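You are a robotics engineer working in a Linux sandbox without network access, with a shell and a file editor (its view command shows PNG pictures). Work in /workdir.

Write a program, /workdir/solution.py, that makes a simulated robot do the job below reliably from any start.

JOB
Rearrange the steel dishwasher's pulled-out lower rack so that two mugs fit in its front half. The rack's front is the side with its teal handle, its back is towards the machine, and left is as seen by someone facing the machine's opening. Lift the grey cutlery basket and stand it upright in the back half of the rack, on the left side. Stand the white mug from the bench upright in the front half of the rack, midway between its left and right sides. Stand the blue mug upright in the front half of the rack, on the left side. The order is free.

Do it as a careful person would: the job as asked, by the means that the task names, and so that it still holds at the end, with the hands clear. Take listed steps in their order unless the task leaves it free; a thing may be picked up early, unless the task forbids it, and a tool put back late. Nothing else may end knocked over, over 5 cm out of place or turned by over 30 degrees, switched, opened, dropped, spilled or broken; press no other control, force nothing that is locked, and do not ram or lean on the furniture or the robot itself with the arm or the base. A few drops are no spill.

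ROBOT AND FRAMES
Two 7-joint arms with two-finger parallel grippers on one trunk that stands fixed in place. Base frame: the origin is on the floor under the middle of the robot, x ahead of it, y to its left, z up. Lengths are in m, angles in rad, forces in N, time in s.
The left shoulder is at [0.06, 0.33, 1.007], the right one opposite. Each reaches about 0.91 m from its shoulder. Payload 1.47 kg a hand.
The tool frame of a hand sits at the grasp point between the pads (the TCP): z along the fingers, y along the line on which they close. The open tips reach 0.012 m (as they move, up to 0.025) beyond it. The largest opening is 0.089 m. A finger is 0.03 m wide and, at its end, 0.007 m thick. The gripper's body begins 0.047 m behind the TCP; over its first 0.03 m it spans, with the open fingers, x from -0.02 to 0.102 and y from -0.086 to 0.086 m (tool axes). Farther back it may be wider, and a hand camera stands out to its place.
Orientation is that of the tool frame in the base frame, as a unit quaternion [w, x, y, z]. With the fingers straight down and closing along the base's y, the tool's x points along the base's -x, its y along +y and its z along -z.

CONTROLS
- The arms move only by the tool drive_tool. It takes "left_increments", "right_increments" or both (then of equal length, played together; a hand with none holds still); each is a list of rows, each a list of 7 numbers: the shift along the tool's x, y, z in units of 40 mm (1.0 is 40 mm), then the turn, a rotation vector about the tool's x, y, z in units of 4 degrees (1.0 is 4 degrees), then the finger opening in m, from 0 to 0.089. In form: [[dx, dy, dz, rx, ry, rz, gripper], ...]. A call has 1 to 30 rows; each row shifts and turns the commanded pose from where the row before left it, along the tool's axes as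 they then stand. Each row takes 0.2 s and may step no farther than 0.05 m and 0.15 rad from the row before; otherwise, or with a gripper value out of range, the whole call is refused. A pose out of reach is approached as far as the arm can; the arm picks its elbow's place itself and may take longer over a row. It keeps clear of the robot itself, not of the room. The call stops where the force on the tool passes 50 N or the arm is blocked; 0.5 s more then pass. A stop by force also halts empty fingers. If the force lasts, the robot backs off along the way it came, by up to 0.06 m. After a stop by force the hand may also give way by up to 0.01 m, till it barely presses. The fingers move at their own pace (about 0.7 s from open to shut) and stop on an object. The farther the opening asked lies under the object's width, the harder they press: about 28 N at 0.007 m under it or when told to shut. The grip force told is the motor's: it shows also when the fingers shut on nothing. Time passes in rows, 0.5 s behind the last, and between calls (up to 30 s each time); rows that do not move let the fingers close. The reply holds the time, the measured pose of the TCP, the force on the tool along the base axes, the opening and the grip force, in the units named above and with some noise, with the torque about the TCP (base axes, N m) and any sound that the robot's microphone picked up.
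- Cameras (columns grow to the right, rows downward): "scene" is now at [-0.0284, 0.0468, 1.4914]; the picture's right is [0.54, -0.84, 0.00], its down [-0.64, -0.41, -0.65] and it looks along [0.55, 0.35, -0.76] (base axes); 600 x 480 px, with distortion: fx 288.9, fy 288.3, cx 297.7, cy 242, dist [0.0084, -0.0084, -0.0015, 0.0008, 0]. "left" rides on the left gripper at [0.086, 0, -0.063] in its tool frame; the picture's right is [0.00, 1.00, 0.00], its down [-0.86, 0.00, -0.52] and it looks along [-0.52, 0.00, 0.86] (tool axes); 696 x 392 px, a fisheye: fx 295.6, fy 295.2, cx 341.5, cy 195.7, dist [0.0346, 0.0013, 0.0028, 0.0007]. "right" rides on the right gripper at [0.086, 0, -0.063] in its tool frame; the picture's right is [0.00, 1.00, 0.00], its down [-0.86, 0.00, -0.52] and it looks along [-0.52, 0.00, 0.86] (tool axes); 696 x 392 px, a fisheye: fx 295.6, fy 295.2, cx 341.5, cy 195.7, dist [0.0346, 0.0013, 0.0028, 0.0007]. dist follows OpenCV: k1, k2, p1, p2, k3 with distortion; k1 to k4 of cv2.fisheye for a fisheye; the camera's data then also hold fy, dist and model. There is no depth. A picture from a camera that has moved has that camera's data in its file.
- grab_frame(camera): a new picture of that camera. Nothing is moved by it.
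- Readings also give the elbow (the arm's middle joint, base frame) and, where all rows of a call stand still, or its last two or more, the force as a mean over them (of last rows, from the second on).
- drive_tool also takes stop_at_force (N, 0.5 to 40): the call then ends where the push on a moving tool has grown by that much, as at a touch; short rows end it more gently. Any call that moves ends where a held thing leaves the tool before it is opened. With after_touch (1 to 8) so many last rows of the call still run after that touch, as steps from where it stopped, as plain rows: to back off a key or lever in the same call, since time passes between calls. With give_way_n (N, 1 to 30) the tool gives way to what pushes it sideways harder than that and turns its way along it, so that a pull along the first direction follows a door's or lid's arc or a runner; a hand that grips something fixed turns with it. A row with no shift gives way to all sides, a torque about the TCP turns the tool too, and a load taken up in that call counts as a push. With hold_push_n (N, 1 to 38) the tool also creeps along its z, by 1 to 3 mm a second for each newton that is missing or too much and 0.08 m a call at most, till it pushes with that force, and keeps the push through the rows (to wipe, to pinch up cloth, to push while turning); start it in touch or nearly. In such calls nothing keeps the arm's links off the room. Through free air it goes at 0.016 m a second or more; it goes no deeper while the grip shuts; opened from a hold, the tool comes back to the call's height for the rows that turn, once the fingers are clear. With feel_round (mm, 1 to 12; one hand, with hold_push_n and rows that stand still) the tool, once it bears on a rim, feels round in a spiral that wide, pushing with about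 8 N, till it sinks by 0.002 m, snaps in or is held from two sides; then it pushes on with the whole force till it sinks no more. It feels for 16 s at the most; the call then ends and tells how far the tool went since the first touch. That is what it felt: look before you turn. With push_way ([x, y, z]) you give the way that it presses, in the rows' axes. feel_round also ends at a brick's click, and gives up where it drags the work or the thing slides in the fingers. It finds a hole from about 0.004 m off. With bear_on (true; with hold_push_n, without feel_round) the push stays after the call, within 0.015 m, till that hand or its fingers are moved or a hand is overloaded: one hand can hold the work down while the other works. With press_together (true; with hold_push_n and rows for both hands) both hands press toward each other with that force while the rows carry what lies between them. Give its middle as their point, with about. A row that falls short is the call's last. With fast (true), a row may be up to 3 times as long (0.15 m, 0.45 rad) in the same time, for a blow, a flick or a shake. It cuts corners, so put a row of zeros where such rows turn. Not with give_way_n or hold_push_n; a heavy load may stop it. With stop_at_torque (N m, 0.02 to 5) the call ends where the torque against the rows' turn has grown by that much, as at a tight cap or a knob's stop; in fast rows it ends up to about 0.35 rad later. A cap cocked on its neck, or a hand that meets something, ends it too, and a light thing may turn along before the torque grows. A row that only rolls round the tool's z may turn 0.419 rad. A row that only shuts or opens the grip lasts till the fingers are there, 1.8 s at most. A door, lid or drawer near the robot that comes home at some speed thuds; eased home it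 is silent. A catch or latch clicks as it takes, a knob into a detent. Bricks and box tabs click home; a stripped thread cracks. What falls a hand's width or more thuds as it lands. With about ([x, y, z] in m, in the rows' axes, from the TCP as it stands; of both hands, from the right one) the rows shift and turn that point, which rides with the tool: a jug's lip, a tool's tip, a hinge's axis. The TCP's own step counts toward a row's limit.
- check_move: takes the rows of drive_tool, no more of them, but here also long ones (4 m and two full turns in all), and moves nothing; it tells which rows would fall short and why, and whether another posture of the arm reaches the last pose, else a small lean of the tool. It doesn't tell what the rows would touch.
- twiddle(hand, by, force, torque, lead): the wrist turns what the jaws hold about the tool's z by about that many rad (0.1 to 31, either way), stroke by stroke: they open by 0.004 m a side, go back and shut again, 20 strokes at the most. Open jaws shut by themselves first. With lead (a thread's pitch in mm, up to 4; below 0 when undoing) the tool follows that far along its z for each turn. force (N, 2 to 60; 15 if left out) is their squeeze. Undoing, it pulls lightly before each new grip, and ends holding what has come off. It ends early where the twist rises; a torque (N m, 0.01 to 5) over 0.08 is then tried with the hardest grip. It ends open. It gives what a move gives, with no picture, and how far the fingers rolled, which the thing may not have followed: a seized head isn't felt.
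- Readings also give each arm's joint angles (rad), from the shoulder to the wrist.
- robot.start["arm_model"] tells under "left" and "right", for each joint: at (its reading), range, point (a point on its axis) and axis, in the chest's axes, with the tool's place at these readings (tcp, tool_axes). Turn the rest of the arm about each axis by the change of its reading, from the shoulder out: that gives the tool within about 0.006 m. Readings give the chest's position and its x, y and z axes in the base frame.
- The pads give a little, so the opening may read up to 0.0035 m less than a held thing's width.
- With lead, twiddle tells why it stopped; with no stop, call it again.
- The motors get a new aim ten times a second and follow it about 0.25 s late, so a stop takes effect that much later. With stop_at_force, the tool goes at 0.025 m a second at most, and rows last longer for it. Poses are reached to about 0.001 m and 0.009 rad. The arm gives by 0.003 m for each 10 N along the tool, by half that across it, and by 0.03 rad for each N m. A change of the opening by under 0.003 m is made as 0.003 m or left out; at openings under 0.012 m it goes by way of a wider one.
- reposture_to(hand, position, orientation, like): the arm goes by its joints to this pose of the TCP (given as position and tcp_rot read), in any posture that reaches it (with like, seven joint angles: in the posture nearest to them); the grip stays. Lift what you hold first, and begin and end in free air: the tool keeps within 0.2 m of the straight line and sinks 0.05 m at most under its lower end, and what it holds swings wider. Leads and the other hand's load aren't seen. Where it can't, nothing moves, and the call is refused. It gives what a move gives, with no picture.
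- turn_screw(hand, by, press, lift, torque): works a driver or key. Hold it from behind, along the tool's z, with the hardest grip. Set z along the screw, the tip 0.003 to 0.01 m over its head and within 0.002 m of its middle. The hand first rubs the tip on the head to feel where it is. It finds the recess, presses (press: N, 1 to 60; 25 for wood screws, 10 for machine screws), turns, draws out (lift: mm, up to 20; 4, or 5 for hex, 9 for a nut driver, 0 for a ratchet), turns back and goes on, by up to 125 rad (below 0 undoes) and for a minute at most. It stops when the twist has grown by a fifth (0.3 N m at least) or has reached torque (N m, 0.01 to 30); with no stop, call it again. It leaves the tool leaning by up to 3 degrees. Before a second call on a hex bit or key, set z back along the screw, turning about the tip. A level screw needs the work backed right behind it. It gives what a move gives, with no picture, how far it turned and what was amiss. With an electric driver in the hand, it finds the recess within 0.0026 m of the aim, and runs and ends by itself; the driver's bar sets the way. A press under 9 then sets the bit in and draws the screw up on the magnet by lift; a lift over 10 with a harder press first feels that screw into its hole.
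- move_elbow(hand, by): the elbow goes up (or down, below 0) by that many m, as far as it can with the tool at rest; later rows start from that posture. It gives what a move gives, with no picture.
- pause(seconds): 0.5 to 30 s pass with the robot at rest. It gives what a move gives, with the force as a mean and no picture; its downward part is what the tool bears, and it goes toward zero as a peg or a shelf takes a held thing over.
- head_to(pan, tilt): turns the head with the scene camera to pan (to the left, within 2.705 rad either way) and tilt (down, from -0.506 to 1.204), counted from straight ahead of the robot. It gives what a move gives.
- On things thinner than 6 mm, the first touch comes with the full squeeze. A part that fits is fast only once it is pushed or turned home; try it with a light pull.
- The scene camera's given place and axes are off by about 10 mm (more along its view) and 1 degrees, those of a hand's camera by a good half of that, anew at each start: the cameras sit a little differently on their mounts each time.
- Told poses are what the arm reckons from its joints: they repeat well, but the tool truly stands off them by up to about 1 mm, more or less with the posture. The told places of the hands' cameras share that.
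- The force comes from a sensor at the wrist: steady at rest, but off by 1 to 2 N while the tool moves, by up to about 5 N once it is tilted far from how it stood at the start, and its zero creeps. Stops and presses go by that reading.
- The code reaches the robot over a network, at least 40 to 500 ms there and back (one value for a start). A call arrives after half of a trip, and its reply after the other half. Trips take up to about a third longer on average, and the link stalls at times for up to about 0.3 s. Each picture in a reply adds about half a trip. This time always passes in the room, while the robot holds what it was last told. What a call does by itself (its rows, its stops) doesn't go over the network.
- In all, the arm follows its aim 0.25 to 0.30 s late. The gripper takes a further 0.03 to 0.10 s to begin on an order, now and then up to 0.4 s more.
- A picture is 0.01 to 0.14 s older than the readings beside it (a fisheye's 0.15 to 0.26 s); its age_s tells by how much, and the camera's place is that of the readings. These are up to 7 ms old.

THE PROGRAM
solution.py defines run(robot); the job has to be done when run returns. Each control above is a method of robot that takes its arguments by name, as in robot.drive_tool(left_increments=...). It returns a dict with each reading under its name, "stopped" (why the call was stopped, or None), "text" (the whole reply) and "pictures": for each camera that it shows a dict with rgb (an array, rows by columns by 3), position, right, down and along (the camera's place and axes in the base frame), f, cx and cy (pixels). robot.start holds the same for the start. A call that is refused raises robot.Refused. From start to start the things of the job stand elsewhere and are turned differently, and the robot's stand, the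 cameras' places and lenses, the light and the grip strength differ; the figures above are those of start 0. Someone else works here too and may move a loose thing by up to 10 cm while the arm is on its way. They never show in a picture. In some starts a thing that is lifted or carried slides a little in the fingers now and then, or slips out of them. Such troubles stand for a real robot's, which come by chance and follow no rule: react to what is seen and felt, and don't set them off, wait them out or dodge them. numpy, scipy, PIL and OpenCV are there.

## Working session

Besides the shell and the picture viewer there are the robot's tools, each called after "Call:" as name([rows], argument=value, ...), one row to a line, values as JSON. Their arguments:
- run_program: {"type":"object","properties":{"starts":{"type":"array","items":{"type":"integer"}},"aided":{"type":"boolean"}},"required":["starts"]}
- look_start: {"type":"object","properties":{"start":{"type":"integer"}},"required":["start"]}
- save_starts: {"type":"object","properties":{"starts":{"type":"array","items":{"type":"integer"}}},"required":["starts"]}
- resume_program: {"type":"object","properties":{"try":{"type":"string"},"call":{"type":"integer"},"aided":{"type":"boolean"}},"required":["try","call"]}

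Start 0 reads:
time_s: 0.0
left_position: [0.1861, 0.7102, 1.1266]
left_tcp_rot: [0.0, 0.0, 1.0, 0.0]
left_ft_force: [0.0, 0.0, 0.0]
left_moment: [0.0, 0.0, 0.0]
left_gripper_width: 0.0888
left_grasp_force: 0.1
left_joint angles: [-2.285, -0.394, 0.806, 1.829, 0.281, 1.592, 1.63]
left_elbow: [0.1399, 0.295, 1.2923]
right_position: [0.3839, 0.0774, 1.0989]
right_tcp_rot: [0.0, 0.0, 1.0, 0.0]
right_ft_force: [0.0, 0.0, 0.0]
right_moment: [0.0, 0.0, 0.0]
right_gripper_width: 0.0888
right_grasp_force: 0.1
right_joint angles: [0.826, 0.157, 0.082, 1.473, -0.012, 1.511, -2.234]
right_elbow: [0.123, -0.2551, 1.2881]
chest position: [-0.0001, 0.0001, 1.0071]
chest axes: [[1.0, 0.0004, 0.0], [-0.0004, 1.0, 0.0], [0.0, 0.0, 1.0]]
head pan, tilt: [0.567, 0.864]
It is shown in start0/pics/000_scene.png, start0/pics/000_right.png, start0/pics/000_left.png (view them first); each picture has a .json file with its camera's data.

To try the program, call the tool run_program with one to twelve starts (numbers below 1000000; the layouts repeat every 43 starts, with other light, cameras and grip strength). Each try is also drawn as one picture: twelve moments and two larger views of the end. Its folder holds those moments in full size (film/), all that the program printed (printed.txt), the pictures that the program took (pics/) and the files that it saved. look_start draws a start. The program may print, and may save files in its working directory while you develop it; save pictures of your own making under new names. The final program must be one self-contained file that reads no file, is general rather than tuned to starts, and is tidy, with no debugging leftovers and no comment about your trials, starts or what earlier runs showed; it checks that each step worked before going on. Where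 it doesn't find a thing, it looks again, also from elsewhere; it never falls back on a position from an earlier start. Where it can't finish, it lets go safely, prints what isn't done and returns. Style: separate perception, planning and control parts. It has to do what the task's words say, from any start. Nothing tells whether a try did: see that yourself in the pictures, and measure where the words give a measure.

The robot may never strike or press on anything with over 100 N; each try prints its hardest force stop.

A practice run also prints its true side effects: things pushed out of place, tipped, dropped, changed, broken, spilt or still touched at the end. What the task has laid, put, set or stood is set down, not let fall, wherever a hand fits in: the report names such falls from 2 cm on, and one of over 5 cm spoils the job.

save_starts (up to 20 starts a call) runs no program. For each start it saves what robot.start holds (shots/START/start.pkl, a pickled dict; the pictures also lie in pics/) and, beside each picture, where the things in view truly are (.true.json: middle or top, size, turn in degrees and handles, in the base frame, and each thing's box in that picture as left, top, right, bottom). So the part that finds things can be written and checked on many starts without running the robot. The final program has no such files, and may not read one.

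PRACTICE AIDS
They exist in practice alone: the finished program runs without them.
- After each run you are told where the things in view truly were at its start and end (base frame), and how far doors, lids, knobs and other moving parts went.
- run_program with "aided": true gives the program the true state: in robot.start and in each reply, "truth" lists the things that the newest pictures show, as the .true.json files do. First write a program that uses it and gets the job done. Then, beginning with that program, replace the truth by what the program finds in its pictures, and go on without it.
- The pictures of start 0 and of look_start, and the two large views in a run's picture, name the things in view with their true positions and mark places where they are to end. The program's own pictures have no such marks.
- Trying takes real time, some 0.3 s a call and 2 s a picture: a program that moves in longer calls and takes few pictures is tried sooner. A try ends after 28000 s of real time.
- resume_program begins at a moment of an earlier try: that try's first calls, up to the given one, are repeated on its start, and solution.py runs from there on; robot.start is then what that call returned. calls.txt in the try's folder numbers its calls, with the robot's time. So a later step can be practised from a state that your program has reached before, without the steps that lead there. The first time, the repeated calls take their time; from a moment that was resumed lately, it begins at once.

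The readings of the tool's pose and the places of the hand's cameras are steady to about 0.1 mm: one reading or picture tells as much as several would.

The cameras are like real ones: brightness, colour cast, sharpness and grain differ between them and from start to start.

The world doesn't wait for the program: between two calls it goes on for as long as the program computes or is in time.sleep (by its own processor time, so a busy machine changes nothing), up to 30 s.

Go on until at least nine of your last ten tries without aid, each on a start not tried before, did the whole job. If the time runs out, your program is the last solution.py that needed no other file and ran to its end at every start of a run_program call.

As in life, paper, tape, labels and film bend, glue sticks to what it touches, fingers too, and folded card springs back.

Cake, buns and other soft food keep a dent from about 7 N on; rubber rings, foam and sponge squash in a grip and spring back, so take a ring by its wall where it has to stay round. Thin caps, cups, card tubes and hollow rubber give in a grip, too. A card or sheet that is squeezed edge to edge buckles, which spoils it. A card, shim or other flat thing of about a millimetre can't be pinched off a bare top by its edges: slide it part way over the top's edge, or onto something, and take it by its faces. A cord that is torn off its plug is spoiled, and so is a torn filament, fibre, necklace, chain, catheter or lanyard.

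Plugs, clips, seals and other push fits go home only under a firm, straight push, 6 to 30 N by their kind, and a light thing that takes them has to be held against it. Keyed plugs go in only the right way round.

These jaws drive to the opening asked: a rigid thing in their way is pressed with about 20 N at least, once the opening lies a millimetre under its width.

```bash
cd /workdir && ls -laR . | head -50 && cat start0/pics/*.json; nproc; python3 -V; python3 -c "import cv2, scipy, numpy; print(cv2.__version__, scipy.__version__, numpy.__version__)"
```

```text
.:
total 16
drwxr-xr-x  4 agent agent 4096 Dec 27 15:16 .
drwxr-xr-x 22 root  root  4096 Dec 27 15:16 ..
drwxr-xr-x  2 agent agent 4096 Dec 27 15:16 pics
drwxr-xr-x  3 agent agent 4096 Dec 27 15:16 start0

./pics:
total 8
drwxr-xr-x 2 agent agent 4096 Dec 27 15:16 .
drwxr-xr-x 4 agent agent 4096 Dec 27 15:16 ..

./start0:
total 12
drwxr-xr-x 3 agent agent 4096 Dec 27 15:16 .
drwxr-xr-x 4 agent agent 4096 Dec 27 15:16 ..
drwxr-xr-x 2 agent agent 4096 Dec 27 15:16 pics

./start0/pics:
total 1272
drwxr-xr-x 2 agent agent   4096 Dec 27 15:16 .
drwxr-xr-x 3 agent agent   4096 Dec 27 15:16 ..
-rw-r--r-- 1 agent agent    266 Jan  1  1970 000_left.json
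-rw-r--r-- 1 agent agent 439250 Jan  1  1970 000_left.png
-rw-r--r-- 1 agent agent    268 Jan  1  1970 000_right.json
-rw-r--r-- 1 agent agent 365813 Jan  1  1970 000_right.png
-rw-r--r-- 1 agent agent    276 Jan  1  1970 000_scene.json
-rw-r--r-- 1 agent agent 467604 Jan  1  1970 000_scene.png
{"position": [0.0998, 0.71, 1.19], "right": [0.0008, 1.0, 0.0011], "down": [0.8552, -0.0013, 0.5184], "along": [0.5184, 0.0006, -0.8552], "f": 295.6, "cx": 341.5, "cy": 195.7, "fy": 295.2, "dist": [0.0346, 0.0013, 0.0028, 0.0007], "model": "fisheye", "age_s": 0.222}{"position": [0.2973, 0.0776, 1.1622], "right": [0.0007, 1.0, 0.0005], "down": [0.855, -0.0009, 0.5187], "along": [0.5187, 0.0001, -0.855], "f": 295.6, "cx": 341.5, "cy": 195.7, "fy": 295.2, "dist": [0.0346, 0.0013, 0.0028, 0.0007], "model": "fisheye", "age_s": 0.244}{"position": [-0.0284, 0.0468, 1.4914], "right": [0.5372, -0.8434, 0.0], "down": [-0.6409, -0.4082, -0.65], "along": [0.5483, 0.3492, -0.7599], "f": 288.9, "cx": 297.7, "cy": 242.0, "fy": 288.3, "dist": [0.0084, -0.0084, -0.0015, 0.0008, 0], "model": "radial", "age_s": 0.035}2
Python 3.13.15
4.12.0 1.16.1 2.3.5
```

View /workdir/start0/pics/000_scene.png

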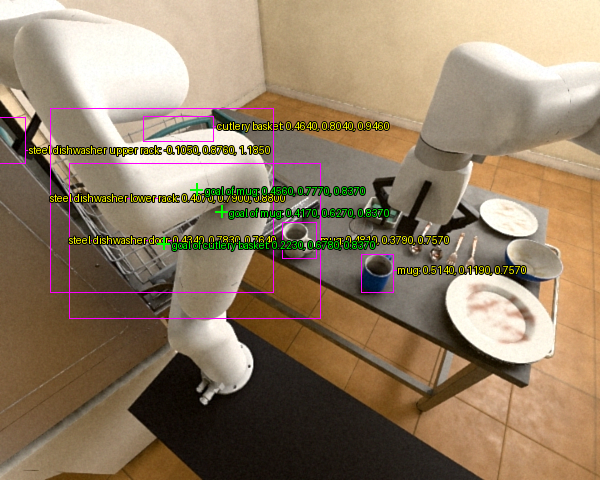

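View /workdir/start0/pics/000_right.png

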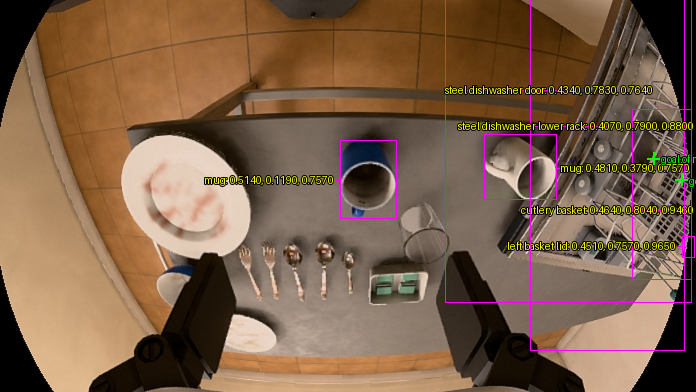

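View /workdir/start0/pics/000_left.png

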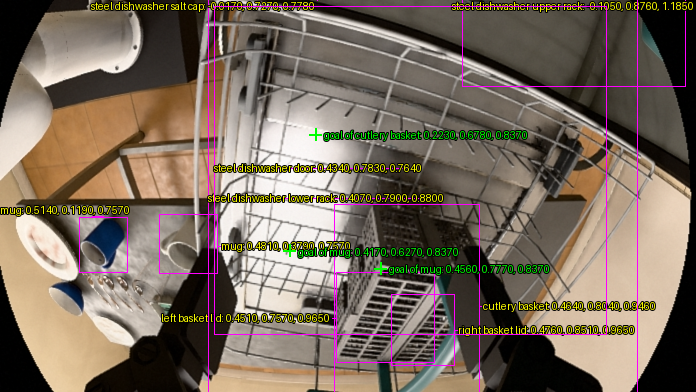

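Call:
save_starts(starts=[0,1,2,3,4,5,6,7,8,9,10,11,12,13,14,15,16,17,18,19])

```text
shots/0: start.pkl, pics/000_scene.true.json, pics/000_right.true.json, pics/000_left.true.json
shots/1: start.pkl, pics/000_scene.true.json, pics/000_right.true.json, pics/000_left.true.json
shots/2: start.pkl, pics/000_scene.true.json, pics/000_right.true.json, pics/000_left.true.json
shots/3: start.pkl, pics/000_scene.true.json, pics/000_right.true.json, pics/000_left.true.json
shots/4: start.pkl, pics/000_scene.true.json, pics/000_right.true.json, pics/000_left.true.json
shots/5: start.pkl, pics/000_scene.true.json, pics/000_right.true.json, pics/000_left.true.json
shots/6: start.pkl, pics/000_scene.true.json, pics/000_right.true.json, pics/000_left.true.json
shots/7: start.pkl, pics/000_scene.true.json, pics/000_right.true.json, pics/000_left.true.json
shots/8: start.pkl, pics/000_scene.true.json, pics/000_right.true.json, pics/000_left.true.json
shots/9: start.pkl, pics/000_scene.true.json, pics/000_right.true.json, pics/000_left.true.json
shots/10: start.pkl, pics/000_scene.true.json, pics/000_right.true.json, pics/000_left.true.json
shots/11: start.pkl, pics/000_scene.true.json, pics/000_right.true.json, pics/000_left.true.json
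shots/12: start.pkl, pics/000_scene.true.json, pics/000_right.true.json, pics/000_left.true.json
shots/13: start.pkl, pics/000_scene.true.json, pics/000_right.true.json, pics/000_left.true.json
shots/14: start.pkl, pics/000_scene.true.json, pics/000_right.true.json, pics/000_left.true.json
shots/15: start.pkl, pics/000_scene.true.json, pics/000_right.true.json, pics/000_left.true.json
shots/16: start.pkl, pics/000_scene.true.json, pics/000_right.true.json, pics/000_left.true.json
shots/17: start.pkl, pics/000_scene.true.json, pics/000_right.true.json, pics/000_left.true.json
shots/18: start.pkl, pics/000_scene.true.json, pics/000_right.true.json, pics/000_left.true.json
shots/19: start.pkl, pics/000_scene.true.json, pics/000_right.true.json, pics/000_left.true.json
```

Call:
look_start(start=1)

```text
time_s: 0.0
left_position: [0.1862, 0.7101, 1.1483]
left_tcp_rot: [0.0, 0.0, 1.0, 0.0]
left_ft_force: [0.0, 0.0, 0.0]
left_moment: [0.0, 0.0, 0.0]
left_gripper_width: 0.0889
left_grasp_force: 0.1
left_joint angles: [-1.353, -0.227, 0.086, 1.758, 0.019, 1.611, 1.874]
left_elbow: [0.0608, 0.314, 1.3038]
right_position: [0.3207, 0.0136, 1.1754]
right_tcp_rot: [0.0, 0.001, 1.0, 0.0]
right_ft_force: [0.0, 0.0, 0.0]
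right_moment: [0.0, 0.0, 0.0]
right_gripper_width: 0.0889
right_grasp_force: 0.1
right_joint angles: [0.813, -0.096, 0.099, 1.545, 0.009, 1.691, -2.225]
right_elbow: [0.073, -0.309, 1.304]
chest position: [0.0001, 0.0001, 1.0072]
chest axes: [[1.0, 0.0, 0.0], [0.0, 1.0, 0.0], [0.0, 0.0, 1.0]]
head pan, tilt: [0.717, 0.888]
pictures: runs/002_start1/pics/000_scene.png, runs/002_start1/pics/000_right.png, runs/002_start1/pics/000_left.png
```

Call:
save_starts(starts=[20,21,22,23,24,25,26,27,28,29,30,31,32])

```text
shots/20: start.pkl, pics/000_scene.true.json, pics/000_right.true.json, pics/000_left.true.json
shots/21: start.pkl, pics/000_scene.true.json, pics/000_right.true.json, pics/000_left.true.json
shots/22: start.pkl, pics/000_scene.true.json, pics/000_right.true.json, pics/000_left.true.json
shots/23: start.pkl, pics/000_scene.true.json, pics/000_right.true.json, pics/000_left.true.json
shots/24: start.pkl, pics/000_scene.true.json, pics/000_right.true.json, pics/000_left.true.json
shots/25: start.pkl, pics/000_scene.true.json, pics/000_right.true.json, pics/000_left.true.json
shots/26: start.pkl, pics/000_scene.true.json, pics/000_right.true.json, pics/000_left.true.json
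shots/27: start.pkl, pics/000_scene.true.json, pics/000_right.true.json, pics/000_left.true.json
shots/28: start.pkl, pics/000_scene.true.json, pics/000_right.true.json, pics/000_left.true.json
shots/29: start.pkl, pics/000_scene.true.json, pics/000_right.true.json, pics/000_left.true.json
shots/30: start.pkl, pics/000_scene.true.json, pics/000_right.true.json, pics/000_left.true.json
shots/31: start.pkl, pics/000_scene.true.json, pics/000_right.true.json, pics/000_left.true.json
shots/32: start.pkl, pics/000_scene.true.json, pics/000_right.true.json, pics/000_left.true.json
```

```bash
cd /workdir && ls shots/0 shots/0/pics && for f in shots/0/pics/*.true.json; do echo $f; cat $f; echo; done; python3 -c "
import pickle
d=pickle.load(open('shots/0/start.pkl','rb'))
for k,v in d.items():
    if k=='pictures':
        for c,p in v.items(): print(c,{a:(b if a!='rgb' else b.shape) for a,b in p.items()})
    else: print(k,repr(v))
"
```

```text
shots/0:
pics
start.pkl

shots/0/pics:
000_left.json
000_left.png
000_left.true.json
000_right.json
000_right.png
000_right.true.json
000_scene.json
000_scene.png
000_scene.true.json
shots/0/pics/000_left.true.json
{"time_s": 0.0, "things": [{"name": "cutlery basket", "centre": [0.464, 0.804, 0.946], "size": [0.164, 0.227, 0.219], "yaw": 75.0, "tilt": 0, "foot_top_z": [0.837, 1.056], "handles": [[0.464, 0.804, 1.049]], "box": [334, 204, 479, 407]}, {"name": "lower rack back left spot", "top": [0.223, 0.678, 0.837], "size": [0.184, 0.244], "yaw": 75.0}, {"name": "mug", "centre": [0.481, 0.379, 0.757], "size": [0.116, 0.078, 0.095], "yaw": -89.0, "tilt": 0, "foot_top_z": [0.71, 0.805], "handles": [[0.482, 0.326, 0.765]], "box": [159, 214, 217, 273]}, {"name": "lower rack front middle spot", "top": [0.456, 0.777, 0.837], "size": [0.184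, 0.244], "yaw": 75.0}, {"name": "mug", "centre": [0.514, 0.119, 0.757], "size": [0.116, 0.078, 0.095], "yaw": -11.0, "tilt": 0, "foot_top_z": [0.71, 0.805], "handles": [[0.566, 0.108, 0.765]], "box": [79, 217, 127, 272]}, {"name": "lower rack front left spot", "top": [0.417, 0.627, 0.837], "size": [0.184, 0.244], "yaw": 75.0}, {"name": "left basket lid", "centre": [0.451, 0.757, 0.965], "handles": [[0.441, 0.72, 0.965]], "moves": "turns", "axis": [-0.97, 0.26, 0.0], "pivot": [0.461, 0.792, 0.965], "now": -0.0, "shut_open": [0.0, 86.0], "box": [336, 272, 434, 362]}, {"name": "steel dishwasher upper rack", "centre": [-0.105, 0.876, 1.185], "handles": [[0.106, 0.87, 1.15]], "moves": "slides", "axis": [0.97, -0.26, 0.0], "now": 0.0, "shut_open": [0.0, 0.44], "box": [462, -145, 685, 86]}, {"name": "steel dishwasher lower rack", "centre": [0.407, 0.79, 0.88], "handles": [[0.612, 0.734, 1.02]], "moves": "slides", "axis": [0.97, -0.26, 0.0], "now": 0.525, "shut_open": [0.0, 0.525], "box": [208, -2, 637, 397]}, {"name": "right basket lid", "centre": [0.476, 0.851, 0.965], "handles": [[0.486, 0.888, 0.965]], "moves": "turns", "axis": [0.97, -0.26, 0.0], "pivot": [0.467, 0.815, 0.965], "now": -0.0, "shut_open": [0.0, 86.0], "box": [391, 294, 454, 365]}, {"name": "steel dishwasher salt cap", "centre": [-0.017, 0.727, 0.778], "size": [0.076, 0.076, 0.016], "yaw": 90.0, "tilt": 0, "foot_top_z": [0.77, 0.786], "box": [321, -84, 386, -25]}, {"name": "steel dishwasher door", "centre": [0.434, 0.783, 0.764], "handles": [[0.656, 0.724, 0.742], [0.746, 0.7, 0.766]], "moves": "turns", "axis": [0.26, 0.97, 0.0], "pivot": [0.142, 0.86, 0.785], "now": 90.0, "shut_open": [0.0, 90.0], "box": [214, 6, 606, 334]}]}
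shots/0/pics/000_right.true.json
{"time_s": 0.0, "things": [{"name": "cutlery basket", "centre": [0.464, 0.804, 0.946], "size": [0.164, 0.227, 0.219], "yaw": 75.0, "tilt": 0, "foot_top_z": [0.837, 1.056], "handles": [[0.464, 0.804, 1.049]], "box": [632, 109, 691, 279]}, {"name": "lower rack back left spot", "top": [0.223, 0.678, 0.837], "size": [0.184, 0.244], "yaw": 75.0}, {"name": "mug", "centre": [0.481, 0.379, 0.757], "size": [0.116, 0.078, 0.095], "yaw": -89.0, "tilt": 0, "foot_top_z": [0.71, 0.805], "handles": [[0.482, 0.326, 0.765]], "box": [484, 134, 556, 199]}, {"name": "lower rack front middle spot", "top": [0.456, 0.777, 0.837], "size": [0.184, 0.244], "yaw": 75.0}, {"name": "mug", "centre": [0.514, 0.119, 0.757], "size": [0.116, 0.078, 0.095], "yaw": -11.0, "tilt": 0, "foot_top_z": [0.71, 0.805], "handles": [[0.566, 0.108, 0.765]], "box": [340, 140, 396, 218]}, {"name": "lower rack front left spot", "top": [0.417, 0.627, 0.837], "size": [0.184, 0.244], "yaw": 75.0}, {"name": "left basket lid", "centre": [0.451, 0.757, 0.965], "handles": [[0.441, 0.72, 0.965]], "moves": "turns", "axis": [-0.97, 0.26, 0.0], "pivot": [0.461, 0.792, 0.965], "now": -0.0, "shut_open": [0.0, 86.0], "box": [682, 236, 694, 257]}, {"name": "steel dishwasher upper rack", "centre": [-0.105, 0.876, 1.185], "handles": [[0.106, 0.87, 1.15]], "moves": "slides", "axis": [0.97, -0.26, 0.0], "now": 0.0, "shut_open": [0.0, 0.44]}, {"name": "steel dishwasher lower rack", "centre": [0.407, 0.79, 0.88], "handles": [[0.612, 0.734, 1.02]], "moves": "slides", "axis": [0.97, -0.26, 0.0], "now": 0.525, "shut_open": [0.0, 0.525], "box": [530, -53, 684, 350]}, {"name": "right basket lid", "centre": [0.476, 0.851, 0.965], "handles": [[0.486, 0.888, 0.965]], "moves": "turns", "axis": [0.97, -0.26, 0.0], "pivot":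 [0.467, 0.815, 0.965], "now": -0.0, "shut_open": [0.0, 86.0]}, {"name": "steel dishwasher salt cap", "centre": [-0.017, 0.727, 0.778], "size": [0.076, 0.076, 0.016], "yaw": 90.0, "tilt": 0, "foot_top_z": [0.77, 0.786]}, {"name": "steel dishwasher door", "centre": [0.434, 0.783, 0.764], "handles": [[0.656, 0.724, 0.742], [0.746, 0.7, 0.766]], "moves": "turns", "axis": [0.26, 0.97, 0.0], "pivot": [0.142, 0.86, 0.785], "now": 90.0, "shut_open": [0.0, 90.0], "box": [445, -122, 691, 302]}]}
shots/0/pics/000_scene.true.json
{"time_s": 0.0, "things": [{"name": "cutlery basket", "centre": [0.464, 0.804, 0.946], "size": [0.164, 0.227, 0.219], "yaw": 75.0, "tilt": 0, "foot_top_z": [0.837, 1.056], "handles": [[0.464, 0.804, 1.049]], "box": [143, 116, 213, 141]}, {"name": "lower rack back left spot", "top": [0.223, 0.678, 0.837], "size": [0.184, 0.244], "yaw": 75.0}, {"name": "mug", "centre": [0.481, 0.379, 0.757], "size": [0.116, 0.078, 0.095], "yaw": -89.0, "tilt": 0, "foot_top_z": [0.71, 0.805], "handles": [[0.482, 0.326, 0.765]], "box": [282, 222, 316, 258]}, {"name": "lower rack front middle spot", "top": [0.456, 0.777, 0.837], "size": [0.184, 0.244], "yaw": 75.0}, {"name": "mug", "centre": [0.514, 0.119, 0.757], "size": [0.116, 0.078, 0.095], "yaw": -11.0, "tilt": 0, "foot_top_z": [0.71, 0.805], "handles": [[0.566, 0.108, 0.765]], "box": [361, 254, 393, 292]}, {"name": "lower rack front left spot", "top": [0.417, 0.627, 0.837], "size": [0.184, 0.244], "yaw": 75.0}, {"name": "left basket lid", "centre": [0.451, 0.757, 0.965], "handles": [[0.441, 0.72, 0.965]], "moves": "turns", "axis": [-0.97, 0.26, 0.0], "pivot": [0.461, 0.792, 0.965], "now": -0.0, "shut_open": [0.0, 86.0]}, {"name": "steel dishwasher upper rack", "centre": [-0.105, 0.876, 1.185], "handles": [[0.106, 0.87, 1.15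]], "moves": "slides", "axis": [0.97, -0.26, 0.0], "now": 0.0, "shut_open": [0.0, 0.44], "box": [-8, 117, 25, 163]}, {"name": "steel dishwasher lower rack", "centre": [0.407, 0.79, 0.88], "handles": [[0.612, 0.734, 1.02]], "moves": "slides", "axis": [0.97, -0.26, 0.0], "now": 0.525, "shut_open": [0.0, 0.525], "box": [50, 108, 273, 292]}, {"name": "right basket lid", "centre": [0.476, 0.851, 0.965], "handles": [[0.486, 0.888, 0.965]], "moves": "turns", "axis": [0.97, -0.26, 0.0], "pivot": [0.467, 0.815, 0.965], "now": -0.0, "shut_open": [0.0, 86.0]}, {"name": "steel dishwasher salt cap", "centre": [-0.017, 0.727, 0.778], "size": [0.076, 0.076, 0.016], "yaw": 90.0, "tilt": 0, "foot_top_z": [0.77, 0.786]}, {"name": "steel dishwasher door", "centre": [0.434, 0.783, 0.764], "handles": [[0.656, 0.724, 0.742], [0.746, 0.7, 0.766]], "moves": "turns", "axis": [0.26, 0.97, 0.0], "pivot": [0.142, 0.86, 0.785], "now": 90.0, "shut_open": [0.0, 90.0], "box": [69, 163, 320, 318]}]}
stopped None
text 'time_s: 0.0\nleft_position: [0.1861, 0.7102, 1.1266]\nleft_tcp_rot: [0.0, 0.0, 1.0, 0.0]\nleft_ft_force: [0.0, 0.0, 0.0]\nleft_moment: [0.0, 0.0, 0.0]\nleft_gripper_width: 0.0888\nleft_grasp_force: 0.1\nleft_joint angles: [-2.285, -0.394, 0.806, 1.829, 0.281, 1.592, 1.63]\nleft_elbow: [0.1399, 0.295, 1.2923]\nright_position: [0.3839, 0.0774, 1.0989]\nright_tcp_rot: [0.0, 0.0, 1.0, 0.0]\nright_ft_force: [0.0, 0.0, 0.0]\nright_moment: [0.0, 0.0, 0.0]\nright_gripper_width: 0.0888\nright_grasp_force: 0.1\nright_joint angles: [0.826, 0.157, 0.082, 1.473, -0.012, 1.511, -2.234]\nright_elbow: [0.123, -0.2551, 1.2881]\nchest position: [-0.0001, 0.0001, 1.0071]\nchest axes: [[1.0, 0.0004, 0.0], [-0.0004, 1.0, 0.0], [0.0, 0.0, 1.0]]\nhead pan, tilt: [0.567, 0.864]'
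time_s 0.0
left_position [0.1861, 0.7102, 1.1266]
left_tcp_rot [0.0, 0.0, 1.0, 0.0]
left_ft_force [0.0, 0.0, 0.0]
left_moment [0.0, 0.0, 0.0]
left_gripper_width 0.0888
left_grasp_force 0.1
left_joint angles [-2.285, -0.394, 0.806, 1.829, 0.281, 1.592, 1.63]
left_elbow [0.1399, 0.295, 1.2923]
right_position [0.3839, 0.0774, 1.0989]
right_tcp_rot [0.0, 0.0, 1.0, 0.0]
right_ft_force [0.0, 0.0, 0.0]
right_moment [0.0, 0.0, 0.0]
right_gripper_width 0.0888
right_grasp_force 0.1
right_joint angles [0.826, 0.157, 0.082, 1.473, -0.012, 1.511, -2.234]
right_elbow [0.123, -0.2551, 1.2881]
chest position [-0.0001, 0.0001, 1.0071]
chest axes [[1.0, 0.0004, 0.0], [-0.0004, 1.0, 0.0], [0.0, 0.0, 1.0]]
head pan, tilt [0.567, 0.864]
scene {'position': array([-0.0284,  0.0468,  1.4914]), 'right': array([ 0.5372, -0.8434,  0.    ]), 'down': array([-0.6409, -0.4082, -0.65  ]), 'along': array([ 0.5483,  0.3492, -0.7599]), 'f': 288.9, 'cx': 297.7, 'cy': 242.0, 'fy': 288.3, 'dist': array([ 0.0084, -0.0084, -0.0015,  0.0008,  0.    ]), 'model': 'radial', 'age_s': 0.035, 'rgb': (480, 600, 3)}
right {'position': array([0.2973, 0.0776, 1.1622]), 'right': array([7.e-04, 1.e+00, 5.e-04]), 'down': array([ 0.855 , -0.0009,  0.5187]), 'along': array([ 5.187e-01,  1.000e-04, -8.550e-01]), 'f': 295.6, 'cx': 341.5, 'cy': 195.7, 'fy': 295.2, 'dist': array([0.0346, 0.0013, 0.0028, 0.0007]), 'model': 'fisheye', 'age_s': 0.244, 'rgb': (392, 696, 3)}
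left {'position': array([0.0998, 0.71  , 1.19  ]), 'right': array([8.0e-04, 1.0e+00, 1.1e-03]), 'down': array([ 0.8552, -0.0013,  0.5184]), 'along': array([ 5.184e-01,  6.000e-04, -8.552e-01]), 'f': 295.6, 'cx': 341.5, 'cy': 195.7, 'fy': 295.2, 'dist': array([0.0346, 0.0013, 0.0028, 0.0007]), 'model': 'fisheye', 'age_s': 0.222, 'rgb': (392, 696, 3)}
arm_model {'left': {'at': [-2.28464, -0.39375, 0.80652, 1.82841, 0.28082, 1.59139, 1.62979], 'range': [[-3.05433, 3.05433], [-2.02458, 2.05949], [-3.05433, 3.05433], [-0.05236, 3.15905], [-3.05433, 3.05433], [-1.65806, 3.10669], [-3.05433, 3.05433]], 'point': [[0.06, 0.33, 0.0], [0.06, 0.33, 0.0], [0.1336, 0.245, 0.2706], [0.1403, 0.2952, 0.2845], [0.1818, 0.6342, 0.3663], [0.1818, 0.6342, 0.3663], [0.1864, 0.7101, 0.2694]], 'axis': [[0.0, 0.0, -1.0], [-0.7559, -0.6547, 0.0], [-0.2511, 0.29, -0.9235], [-0.9596, 0.0509, 0.2769], [-0.0591, -0.998, -0.0214], [-0.9983, 0.0591, -0.0003], [-0.0003, -0.0007, 1.0]], 'slides': [False, False, False, False, False, False, False], 'tcp': [0.1864, 0.7102, 0.1196], 'tool_axes': [[-1.0, 0.0002, -0.0003], [0.0002, 1.0, 0.0007], [0.0003, 0.0007, -1.0]]}, 'right': {'at': [0.82606, 0.1576, 0.08203, 1.47236, -0.01292, 1.5118, -2.23367], 'range': [[-3.05433, 3.05433], [-2.02458, 2.05949], [-3.05433, 3.05433], [-0.05236, 3.15905], [-3.05433, 3.05433], [-1.65806, 3.10669], [-3.05433, 3.05433]], 'point': [[0.06, -0.33, 0.0], [0.06, -0.33, 0.0], [0.0912, -0.2962, 0.2894], [0.123, -0.2553, 0.2812], [0.337, 0.0172, 0.3384], [0.337, 0.0172, 0.3384], [0.3839, 0.0771, 0.2415]], 'axis': [[0.0, 0.0, 1.0], [-0.7353, 0.6778, 0.0], [0.1064, 0.1154, 0.9876], [-0.7876, 0.616, 0.0129], [0.6144, 0.7868, -0.0586], [-0.7882, 0.6155, 0.0], [0.0003, 0.0003, -1.0]], 'slides': [False, False, False, False, False, False, False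], 'tcp': [0.3839, 0.0771, 0.0917], 'tool_axes': [[-1.0, 0.0001, -0.0003], [0.0001, 1.0, 0.0003], [0.0003, 0.0003, -1.0]]}}
```

```bash
cd /workdir && mkdir -p dev && cat > dev/summ.py <<'E'
import json,pickle,glob,numpy as np,sys
def truth(s):
    out={}
    for c in ['scene','left','right']:
        mi=0
        for t in json.load(open(f'shots/{s}/pics/000_{c}.true.json'))['things']:
            n=t['name']
            if n=='mug': n='mug%.3f_%.3f'%tuple(t['centre'][:2])
            out.setdefault(n,t)
    return out
if __name__=='__main__':
  for s in range(33):
    T=truth(s); d=pickle.load(open(f'shots/{s}/start.pkl','rb'))
    r=T['steel dishwasher lower rack']; ax=np.array(r['axis'][:2]); 
    fm=np.array(T['lower rack front middle spot']['top']); fl=np.array(T['lower rack front left spot']['top']); bl=np.array(T['lower rack back left spot']['top'])
    u=(fl-bl)[:2]; Lu=np.linalg.norm(u); u/=Lu; v=(fl-fm)[:2]; Lv=np.linalg.norm(v); v/=Lv
    c=fm[:2]-u*Lu/2
    b=T['cutlery basket']; 
    rel=lambda p:np.round([(np.array(p[:2])-c)@u,(np.array(p[:2])-c)@v],3)
    print(s,'rackc',np.round(c,3),'z',fm[2],'ang %.0f'%np.degrees(np.arctan2(u[1],u[0])),'Lu %.3f Lv %.3f'%(Lu,Lv),'now',r['now'],'bask',rel(b['centre']),b['yaw'],b['size'],'L',d['left_position'],'R',d['right_position'])
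    for k,t in T.items():
        if k.startswith('mug'): print('      mug',t['centre'],t['size'],t['yaw'],t['foot_top_z'],rel(t['centre']))
E
python3 dev/summ.py
```

```text
0 rackc [0.359 0.802] z 0.837 ang -15 Lu 0.201 Lv 0.155 now 0.525 bask [ 0.101 -0.028] 75.0 [0.164, 0.227, 0.219] L [0.1861, 0.7102, 1.1266] R [0.3839, 0.0774, 1.0989]
      mug [0.481, 0.379, 0.757] [0.116, 0.078, 0.095] -89.0 [0.71, 0.805] [0.226 0.379]
      mug [0.514, 0.119, 0.757] [0.116, 0.078, 0.095] -11.0 [0.71, 0.805] [0.324 0.623]
1 rackc [0.31  0.752] z 0.837 ang -15 Lu 0.200 Lv 0.155 now 0.525 bask [ 0.1   -0.028] 75.0 [0.164, 0.227, 0.219] L [0.1862, 0.7101, 1.1483] R [0.3207, 0.0136, 1.1754]
      mug [0.44, 0.307, 0.757] [0.116, 0.078, 0.095] 44.0 [0.71, 0.805] [0.239 0.397]
      mug [0.483, 0.003, 0.757] [0.116, 0.078, 0.095] 176.0 [0.71, 0.805] [0.358 0.68 ]Traceback (most recent call last):
  File "/workdir/dev/summ.py", line 15, in <module>
    fm=np.array(T['lower rack front middle spot']['top']); fl=np.array(T['lower rack front left spot']['top']); bl=np.array(T['lower rack back left spot']['top'])
                ~^^^^^^^^^^^^^^^^^^^^^^^^^^^^^^^^
KeyError: 'lower rack front middle spot'
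```

```bash
cd /workdir && cat > dev/summ.py <<'E'
import json,pickle,glob,numpy as np,sys
def truth(s):
    out={}
    for c in ['scene','left','right']:
        for t in json.load(open(f'shots/{s}/pics/000_{c}.true.json'))['things']:
            n=t['name']
            if n=='mug': n='mug%.3f_%.3f'%tuple(t['centre'][:2])
            out.setdefault(n,t)
    return out
if __name__=='__main__':
  for s in range(33):
    T=truth(s); d=pickle.load(open(f'shots/{s}/start.pkl','rb'))
    r=T['steel dishwasher lower rack']; u=np.array(r['axis'][:2]); u/=np.linalg.norm(u); v=np.array([u[1],-u[0]])
    c=np.array(r['centre'][:2])-0.05*u
    b=T['cutlery basket']; 
    rel=lambda p:np.round([(np.array(p[:2])-c)@u,(np.array(p[:2])-c)@v],3)
    print(s,'rackc',np.round(c,3),r['centre'][2],'ang %.0f'%np.degrees(np.arctan2(u[1],u[0])),'now',r['now'],'bask',rel(b['centre']),b['yaw'],b['size'],'L',d['left_position'],'R',d['right_position'])
    print('     ',[(k[11:],rel(t['top']).tolist()) for k,t in T.items() if 'spot' in k], [k for k in T if not any(w in k for w in ['spot','mug','steel','basket'])])
    for k,t in T.items():
        if k.startswith('mug'): print('      mug',t['centre'],t['size'],t['yaw'],t['foot_top_z'],rel(t['centre']))
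E
python3 dev/summ.py
```

```text
0 rackc [0.359 0.803] 0.88 ang -15 now 0.525 bask [ 0.101 -0.028] 75.0 [0.164, 0.227, 0.219] L [0.1861, 0.7102, 1.1266] R [0.3839, 0.0774, 1.0989]
      [('back left spot', [-0.099, 0.156]), ('front middle spot', [0.101, -0.0]), ('front left spot', [0.102, 0.155])] []
      mug [0.481, 0.379, 0.757] [0.116, 0.078, 0.095] -89.0 [0.71, 0.805] [0.228 0.378]
      mug [0.514, 0.119, 0.757] [0.116, 0.078, 0.095] -11.0 [0.71, 0.805] [0.327 0.62 ]
1 rackc [0.31  0.753] 0.88 ang -15 now 0.525 bask [ 0.1   -0.028] 75.0 [0.164, 0.227, 0.219] L [0.1862, 0.7101, 1.1483] R [0.3207, 0.0136, 1.1754]
      [('back left spot', [-0.099, 0.156]), ('front middle spot', [0.101, -0.0]), ('front left spot', [0.101, 0.155])] []
      mug [0.44, 0.307, 0.757] [0.116, 0.078, 0.095] 44.0 [0.71, 0.805] [0.241 0.397]
      mug [0.483, 0.003, 0.757] [0.116, 0.078, 0.095] 176.0 [0.71, 0.805] [0.362 0.68 ]
2 rackc [0.309 0.753] 0.88 ang -15 now 0.525 bask [ 0.101 -0.028] 75.0 [0.164, 0.227, 0.219] L [0.4007, 0.4818, 1.1023] R [0.4628, 0.006, 1.0969]
      [('back left spot', [-0.099, 0.156]), ('front left spot', [0.102, 0.155])] ['used tumbler', 'spoon', 'teaspoon']
      mug [0.431, 0.233, 0.757] [0.116, 0.078, 0.095] -147.0 [0.71, 0.805] [0.253 0.471]
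      mug [0.48, -0.021, 0.757] [0.116, 0.078, 0.095] 90.0 [0.71, 0.805] [0.366 0.703]
3 rackc [0.31  0.803] 0.88 ang -15 now 0.525 bask [ 0.1   -0.028] 75.0 [0.164, 0.227, 0.219] L [0.1862, 0.7103, 1.1062] R [0.4621, 0.0257, 1.0801]
      [('back left spot', [-0.099, 0.156]), ('front left spot', [0.101, 0.155])] ['dinner plate', 'spoon', 'fork']
      mug [0.437, 0.303, 0.757] [0.116, 0.078, 0.095] -119.0 [0.71, 0.805] [0.252 0.45 ]
      mug [0.48, 0.094, 0.757] [0.116, 0.078, 0.095] 90.0 [0.71, 0.805] [0.348 0.641]
4 rackc [0.31  0.753] 0.88 ang -15 now 0.525 bask [ 0.1   -0.028] 75.0 [0.164, 0.227, 0.219] L [0.1863, 0.7102, 1.1022] R [0.3909, 0.0197, 1.1423]
      [('back left spot', [-0.099, 0.156]), ('front middle spot', [0.101, -0.0]), ('front left spot', [0.101, 0.155])] []
      mug [0.424, 0.26, 0.757] [0.116, 0.078, 0.095] -168.0 [0.71, 0.805] [0.238 0.447]
      mug [0.484, 0.087, 0.757] [0.116, 0.078, 0.095] 45.0 [0.71, 0.805] [0.341 0.598]
5 rackc [0.309 0.753] 0.88 ang -15 now 0.525 bask [ 0.101 -0.028] 75.0 [0.164, 0.227, 0.219] L [0.1858, 0.7103, 1.0794] R [0.318, 0.0387, 1.1807]
      [('back left spot', [-0.099, 0.156]), ('front middle spot', [0.101, -0.0]), ('front left spot', [0.102, 0.155])] ['front cup shelf']
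      mug [0.443, 0.295, 0.757] [0.116, 0.078, 0.095] 67.0 [0.71, 0.805] [0.248 0.408]
      mug [0.487, 0.118, 0.757] [0.116, 0.078, 0.095] 123.0 [0.71, 0.805] [0.337 0.567]
6 rackc [0.31  0.753] 0.88 ang -15 now 0.525 bask [ 0.1   -0.028] 75.0 [0.164, 0.227, 0.219] L [0.1861, 0.7106, 1.1056] R [0.3204, 0.0074, 1.1814]
      [('back left spot', [-0.099, 0.156]), ('front middle spot', [0.101, -0.0]), ('front left spot', [0.101, 0.155])] []
      mug [0.45, 0.289, 0.757] [0.116, 0.078, 0.095] 6.0 [0.71, 0.805] [0.256 0.412]
      mug [0.494, 0.126, 0.757] [0.116, 0.078, 0.095] 97.0 [0.71, 0.805] [0.34  0.558]
7 rackc [0.31  0.853] 0.88 ang -15 now 0.525 bask [ 0.1   -0.028] 75.0 [0.164, 0.227, 0.219] L [0.1861, 0.7101, 1.1042] R [0.3867, 0.0589, 1.1253]
      [('back left spot', [-0.099, 0.156]), ('front middle spot', [0.101, -0.0]), ('front left spot', [0.101, 0.155])] []
      mug [0.427, 0.287, 0.757] [0.116, 0.078, 0.095] 144.0 [0.71, 0.805] [0.26  0.516]
      mug [0.5, 0.118, 0.757] [0.116, 0.078, 0.095] 90.0 [0.71, 0.805] [0.374 0.661]
8 rackc [0.259 0.803] 0.88 ang -15 now 0.525 bask [ 0.101 -0.028] 75.0 [0.164, 0.227, 0.219] L [0.0659, 0.6233, 1.1646] R [0.3194, 0.0285, 1.156]
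      [('back left spot', [-0.099, 0.156]), ('front left spot', [0.102, 0.155])] []
      mug [0.376, 0.266, 0.757] [0.116, 0.078, 0.095] -103.0 [0.71, 0.805] [0.252 0.488]
      mug [0.444, 0.117, 0.757] [0.116, 0.078, 0.095] 0.0 [0.71, 0.805] [0.357 0.615]
9 rackc [0.309 0.753] 0.88 ang -15 now 0.525 bask [ 0.101 -0.028] 75.0 [0.164, 0.227, 0.219] L [0.1867, 0.7093, 1.1325] R [0.3867, 0.059, 1.0974]
      [('back left spot', [-0.099, 0.156]), ('front middle spot', [0.101, -0.0]), ('front left spot', [0.102, 0.155])] ['used tumbler']
      mug [0.434, 0.324, 0.757] [0.116, 0.078, 0.095] 30.0 [0.71, 0.805] [0.232 0.382]
      mug [0.461, 0.078, 0.757] [0.116, 0.078, 0.095] -14.0 [0.71, 0.805] [0.322 0.613]
10 rackc [0.359 0.803] 0.88 ang -15 now 0.525 bask [ 0.101 -0.028] 75.0 [0.164, 0.227, 0.219] L [0.4133, 0.5134, 1.1817] R [0.3901, 0.0338, 1.0821]
      [('back left spot', [-0.099, 0.156]), ('front middle spot', [0.101, -0.0]), ('front left spot', [0.102, 0.155])] ['dinner plate']
      mug [0.467, 0.302, 0.757] [0.116, 0.078, 0.095] 123.0 [0.71, 0.805] [0.234 0.456]
      mug [0.522, 0.123, 0.757] [0.116, 0.078, 0.095] 7.0 [0.71, 0.805] [0.334 0.614]
11 rackc [0.309 0.753] 0.88 ang -15 now 0.525 bask [ 0.101 -0.028] 75.0 [0.164, 0.227, 0.219] L [0.1864, 0.71, 1.1436] R [0.3175, 0.0421, 1.1698]
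      [('back left spot', [-0.099, 0.156]), ('front middle spot', [0.101, -0.0]), ('front left spot', [0.102, 0.155])] []
      mug [0.419, 0.278, 0.757] [0.116, 0.078, 0.095] -61.0 [0.71, 0.805] [0.229 0.43 ]
      mug [0.467, 0.106, 0.757] [0.116, 0.078, 0.095] -81.0 [0.71, 0.805] [0.32  0.584]
12 rackc [0.31  0.803] 0.88 ang -15 now 0.525 bask [ 0.1   -0.028] 75.0 [0.164, 0.227, 0.219] L [0.1862, 0.7101, 1.1336] R [0.3902, 0.0383, 1.1302]
      [('back left spot', [-0.099, 0.156]), ('front middle spot', [0.101, -0.0]), ('front left spot', [0.101, 0.155])] ['front cup shelf']
      mug [0.424, 0.253, 0.757] [0.116, 0.078, 0.095] -158.0 [0.71, 0.805] [0.253 0.502]
      mug [0.488, 0.087, 0.757] [0.116, 0.078, 0.095] 63.0 [0.71, 0.805] [0.358 0.645]
13 rackc [0.31  0.753] 0.88 ang -15 now 0.525 bask [ 0.1   -0.028] 75.0 [0.164, 0.227, 0.219] L [0.1861, 0.7101, 1.1726] R [0.3145, 0.0598, 1.1828]
      [('back left spot', [-0.099, 0.156]), ('front middle spot', [0.101, -0.0]), ('front left spot', [0.101, 0.155])] []
      mug [0.441, 0.281, 0.757] [0.116, 0.078, 0.095] 28.0 [0.71, 0.805] [0.249 0.422]
      mug [0.482, 0.102, 0.757] [0.116, 0.078, 0.095] 153.0 [0.71, 0.805] [0.335 0.584]
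14 rackc [0.26  0.803] 0.88 ang -15 now 0.525 bask [ 0.1   -0.028] 75.0 [0.164, 0.227, 0.219] L [0.0663, 0.6233, 1.1748] R [0.3839, 0.0742, 1.1225]
      [('back left spot', [-0.099, 0.156]), ('front left spot', [0.101, 0.155])] []
      mug [0.376, 0.302, 0.757] [0.116, 0.078, 0.095] -150.0 [0.71, 0.805] [0.242 0.454]
      mug [0.425, 0.132, 0.757] [0.116, 0.078, 0.095] -3.0 [0.71, 0.805] [0.333 0.605]
15 rackc [0.31  0.753] 0.88 ang -15 now 0.525 bask [ 0.1   -0.028] 75.0 [0.164, 0.227, 0.219] L [0.3761, 0.5193, 1.1222] R [0.4623, 0.0275, 1.0803]
      [('back left spot', [-0.099, 0.156]), ('front left spot', [0.101, 0.155])] ['used tumbler', 'spoon', 'teaspoon', 'fork']
      mug [0.424, 0.318, 0.757] [0.116, 0.078, 0.095] 136.0 [0.71, 0.805] [0.223 0.391]
      mug [0.45, 0.089, 0.757] [0.116, 0.078, 0.095] 109.0 [0.71, 0.805] [0.307 0.605]
16 rackc [0.31  0.753] 0.88 ang -15 now 0.525 bask [ 0.1   -0.028] 75.0 [0.164, 0.227, 0.219] L [0.1863, 0.71, 1.1278] R [0.3193, 0.025, 1.1766]
      [('back left spot', [-0.099, 0.156]), ('front middle spot', [0.101, -0.0]), ('front left spot', [0.101, 0.155])] []
      mug [0.426, 0.342, 0.757] [0.116, 0.078, 0.095] 165.0 [0.71, 0.805] [0.219 0.367]
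      mug [0.508, 0.031, 0.757] [0.116, 0.078, 0.095] -90.0 [0.71, 0.805] [0.378 0.646]
17 rackc [0.36  0.803] 0.88 ang -15 now 0.525 bask [ 0.1   -0.028] 75.0 [0.164, 0.227, 0.219] L [0.2222, 0.8199, 1.1268] R [0.3188, 0.0333, 1.1765]
      [('back left spot', [-0.099, 0.156]), ('front middle spot', [0.101, -0.0]), ('front left spot', [0.101, 0.155])] []
      mug [0.463, 0.407, 0.757] [0.116, 0.078, 0.095] -111.0 [0.71, 0.805] [0.202 0.356]
      mug [0.483, 0.154, 0.757] [0.116, 0.078, 0.095] 144.0 [0.71, 0.805] [0.287 0.595]
18 rackc [0.309 0.753] 0.88 ang -15 now 0.525 bask [ 0.101 -0.028] 75.0 [0.164, 0.227, 0.219] L [0.3157, 0.4832, 1.1656] R [0.3907, 0.0258, 1.0907]
      [('back left spot', [-0.099, 0.156]), ('front middle spot', [0.101, -0.0]), ('front left spot', [0.102, 0.155])] ['used tumbler']
      mug [0.422, 0.345, 0.757] [0.116, 0.078, 0.095] -45.0 [0.71, 0.805] [0.215 0.365]
      mug [0.421, 0.151, 0.757] [0.116, 0.078, 0.095] -171.0 [0.71, 0.805] [0.264 0.552]
19 rackc [0.16  0.803] 0.88 ang -15 now 0.525 bask [ 0.1   -0.028] 75.0 [0.164, 0.227, 0.219] L [0.0681, 0.7302, 1.1411] R [0.3911, 0.0241, 1.1384]
      [('back left spot', [-0.099, 0.156]), ('front left spot', [0.101, 0.155])] ['front cup shelf', 'dinner plate', 'spoon', 'fork']
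      mug [0.283, 0.375, 0.757] [0.116, 0.078, 0.095] -142.0 [0.71, 0.805] [0.23  0.381]
      mug [0.331, 0.101, 0.757] [0.116, 0.078, 0.095] -178.0 [0.71, 0.805] [0.347 0.634]
20 rackc [0.309 0.753] 0.88 ang -15 now 0.525 bask [ 0.101 -0.028] 75.0 [0.164, 0.227, 0.219] L [0.1857, 0.7099, 1.1609] R [0.3881, 0.0525, 1.1148]
      [('back left spot', [-0.099, 0.156]), ('front left spot', [0.102, 0.155])] ['front cup shelf']
      mug [0.416, 0.242, 0.757] [0.116, 0.078, 0.095] 110.0 [0.71, 0.805] [0.236 0.466]
      mug [0.486, 0.083, 0.757] [0.116, 0.078, 0.095] -18.0 [0.71, 0.805] [0.345 0.601]
21 rackc [0.31  0.803] 0.88 ang -15 now 0.525 bask [ 0.1   -0.028] 75.0 [0.164, 0.227, 0.219] L [0.1862, 0.7101, 1.1426] R [0.4629, 0.0117, 1.101]
      [('back left spot', [-0.099, 0.156]), ('front left spot', [0.101, 0.155])] ['dinner plate', 'used tumbler', 'spoon']
      mug [0.422, 0.309, 0.757] [0.116, 0.078, 0.095] -140.0 [0.71, 0.805] [0.236 0.448]
      mug [0.476, 0.1, 0.757] [0.116, 0.078, 0.095] 97.0 [0.71, 0.805] [0.343 0.636]
22 rackc [0.359 0.803] 0.88 ang -15 now 0.525 bask [ 0.101 -0.028] 75.0 [0.164, 0.227, 0.219] L [0.222, 0.8203, 1.127] R [0.3191, 0.0325, 1.1831]
      [('back left spot', [-0.099, 0.156]), ('front middle spot', [0.101, -0.0]), ('front left spot', [0.102, 0.155])] []
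      mug [0.466, 0.328, 0.757] [0.116, 0.078, 0.095] 94.0 [0.71, 0.805] [0.227 0.431]
      mug [0.541, 0.188, 0.757] [0.116, 0.078, 0.095] -79.0 [0.71, 0.805] [0.335 0.547]
23 rackc [0.31  0.753] 0.88 ang -15 now 0.525 bask [ 0.1   -0.028] 75.0 [0.164, 0.227, 0.219] L [0.1863, 0.71, 1.1567] R [0.3186, 0.0351, 1.1621]
      [('back left spot', [-0.099, 0.156]), ('front middle spot', [0.101, -0.0]), ('front left spot', [0.101, 0.155])] []
      mug [0.424, 0.268, 0.757] [0.116, 0.078, 0.095] -6.0 [0.71, 0.805] [0.236 0.439]
      mug [0.457, 0.092, 0.757] [0.116, 0.078, 0.095] 19.0 [0.71, 0.805] [0.313 0.6  ]
24 rackc [0.31  0.853] 0.88 ang -15 now 0.525 bask [ 0.1   -0.028] 75.0 [0.164, 0.227, 0.219] L [0.1861, 0.7102, 1.0767] R [0.3843, 0.0754, 1.0788]
      [('back left spot', [-0.099, 0.156]), ('front left spot', [0.101, 0.155])] ['used tumbler', 'dinner plate']
      mug [0.456, 0.454, 0.757] [0.116, 0.078, 0.095] -8.0 [0.71, 0.805] [0.245 0.347]
      mug [0.49, 0.141, 0.757] [0.116, 0.078, 0.095] -29.0 [0.71, 0.805] [0.358 0.641]
25 rackc [0.31  0.753] 0.88 ang -15 now 0.525 bask [ 0.1   -0.028] 75.0 [0.164, 0.227, 0.219] L [0.1863, 0.7102, 1.1415] R [0.4622, 0.0279, 1.096]
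      [('back left spot', [-0.099, 0.156]), ('front middle spot', [0.101, -0.0]), ('front left spot', [0.101, 0.155])] ['dinner plate', 'spoon']
      mug [0.43, 0.244, 0.757] [0.116, 0.078, 0.095] -136.0 [0.71, 0.805] [0.248 0.46 ]
      mug [0.509, 0.079, 0.757] [0.116, 0.078, 0.095] 0.0 [0.71, 0.805] [0.367 0.599]
26 rackc [0.31  0.753] 0.88 ang -15 now 0.525 bask [ 0.1   -0.028] 75.0 [0.164, 0.227, 0.219] L [0.1861, 0.71, 1.1859] R [0.3141, 0.0624, 1.186]
      [('back left spot', [-0.099, 0.156]), ('front middle spot', [0.101, -0.0]), ('front left spot', [0.101, 0.155])] []
      mug [0.413, 0.315, 0.757] [0.116, 0.078, 0.095] 97.0 [0.71, 0.805] [0.213 0.396]
      mug [0.453, 0.096, 0.757] [0.116, 0.078, 0.095] -114.0 [0.71, 0.805] [0.308 0.597]
27 rackc [0.31  0.753] 0.88 ang -15 now 0.525 bask [ 0.1   -0.028] 75.0 [0.164, 0.227, 0.219] L [0.1863, 0.7095, 1.1646] R [0.32, 0.0064, 1.1848]
      [('back left spot', [-0.099, 0.156]), ('front middle spot', [0.101, -0.0]), ('front left spot', [0.101, 0.155])] []
      mug [0.43, 0.218, 0.757] [0.116, 0.078, 0.095] 167.0 [0.71, 0.805] [0.255 0.486]
      mug [0.485, 0.072, 0.757] [0.116, 0.078, 0.095] 157.0 [0.71, 0.805] [0.346 0.612]
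28 rackc [0.309 0.753] 0.88 ang -15 now 0.525 bask [ 0.101 -0.028] 75.0 [0.164, 0.227, 0.219] L [0.186, 0.7106, 1.0893] R [0.3185, 0.0337, 1.155]
      [('back left spot', [-0.099, 0.156]), ('front middle spot', [0.101, -0.0]), ('front left spot', [0.102, 0.155])] []
      mug [0.437, 0.217, 0.757] [0.116, 0.078, 0.095] -73.0 [0.71, 0.805] [0.263 0.484]
      mug [0.48, 0.034, 0.757] [0.116, 0.078, 0.095] 90.0 [0.71, 0.805] [0.352 0.65 ]
29 rackc [0.31  0.753] 0.88 ang -15 now 0.525 bask [ 0.1   -0.028] 75.0 [0.164, 0.227, 0.219] L [0.1866, 0.7101, 1.1549] R [0.3172, 0.0458, 1.1862]
      [('back left spot', [-0.099, 0.156]), ('front middle spot', [0.101, -0.0]), ('front left spot', [0.101, 0.155])] []
      mug [0.417, 0.357, 0.757] [0.116, 0.078, 0.095] -115.0 [0.71, 0.805] [0.206 0.355]
      mug [0.433, 0.129, 0.757] [0.116, 0.078, 0.095] -144.0 [0.71, 0.805] [0.281 0.571]
30 rackc [0.36  0.753] 0.88 ang -15 now 0.525 bask [ 0.1   -0.028] 75.0 [0.164, 0.227, 0.219] L [0.1871, 0.7096, 1.1108] R [0.389, 0.0387, 1.0888]
      [('back left spot', [-0.099, 0.156]), ('front middle spot', [0.101, -0.0]), ('front left spot', [0.101, 0.155])] ['used tumbler']
      mug [0.471, 0.239, 0.757] [0.116, 0.078, 0.095] -43.0 [0.71, 0.805] [0.241 0.468]
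      mug [0.522, 0.04, 0.757] [0.116, 0.078, 0.095] -35.0 [0.71, 0.805] [0.341 0.647]
31 rackc [0.159 0.803] 0.88 ang -15 now 0.525 bask [ 0.101 -0.028] 75.0 [0.164, 0.227, 0.219] L [0.0678, 0.7307, 1.1853] R [0.3851, 0.0662, 1.1113]
      [('back left spot', [-0.099, 0.156]), ('front left spot', [0.102, 0.155])] ['front cup shelf', 'spoon', 'fork', 'dinner plate']
      mug [0.279, 0.274, 0.757] [0.116, 0.078, 0.095] -74.0 [0.71, 0.805] [0.253 0.48 ]
      mug [0.304, 0.145, 0.757] [0.116, 0.078, 0.095] -174.0 [0.71, 0.805] [0.311 0.598]
32 rackc [0.36  0.803] 0.88 ang -15 now 0.525 bask [ 0.1   -0.028] 75.0 [0.164, 0.227, 0.219] L [0.186, 0.7099, 1.1241] R [0.3203, 0.0142, 1.1741]
      [('back left spot', [-0.099, 0.156]), ('front middle spot', [0.101, -0.0]), ('front left spot', [0.101, 0.155])] []
      mug [0.478, 0.37, 0.757] [0.116, 0.078, 0.095] -133.0 [0.71, 0.805] [0.226 0.388]
      mug [0.531, 0.189, 0.757] [0.116, 0.078, 0.095] 112.0 [0.71, 0.805] [0.324 0.549]
```

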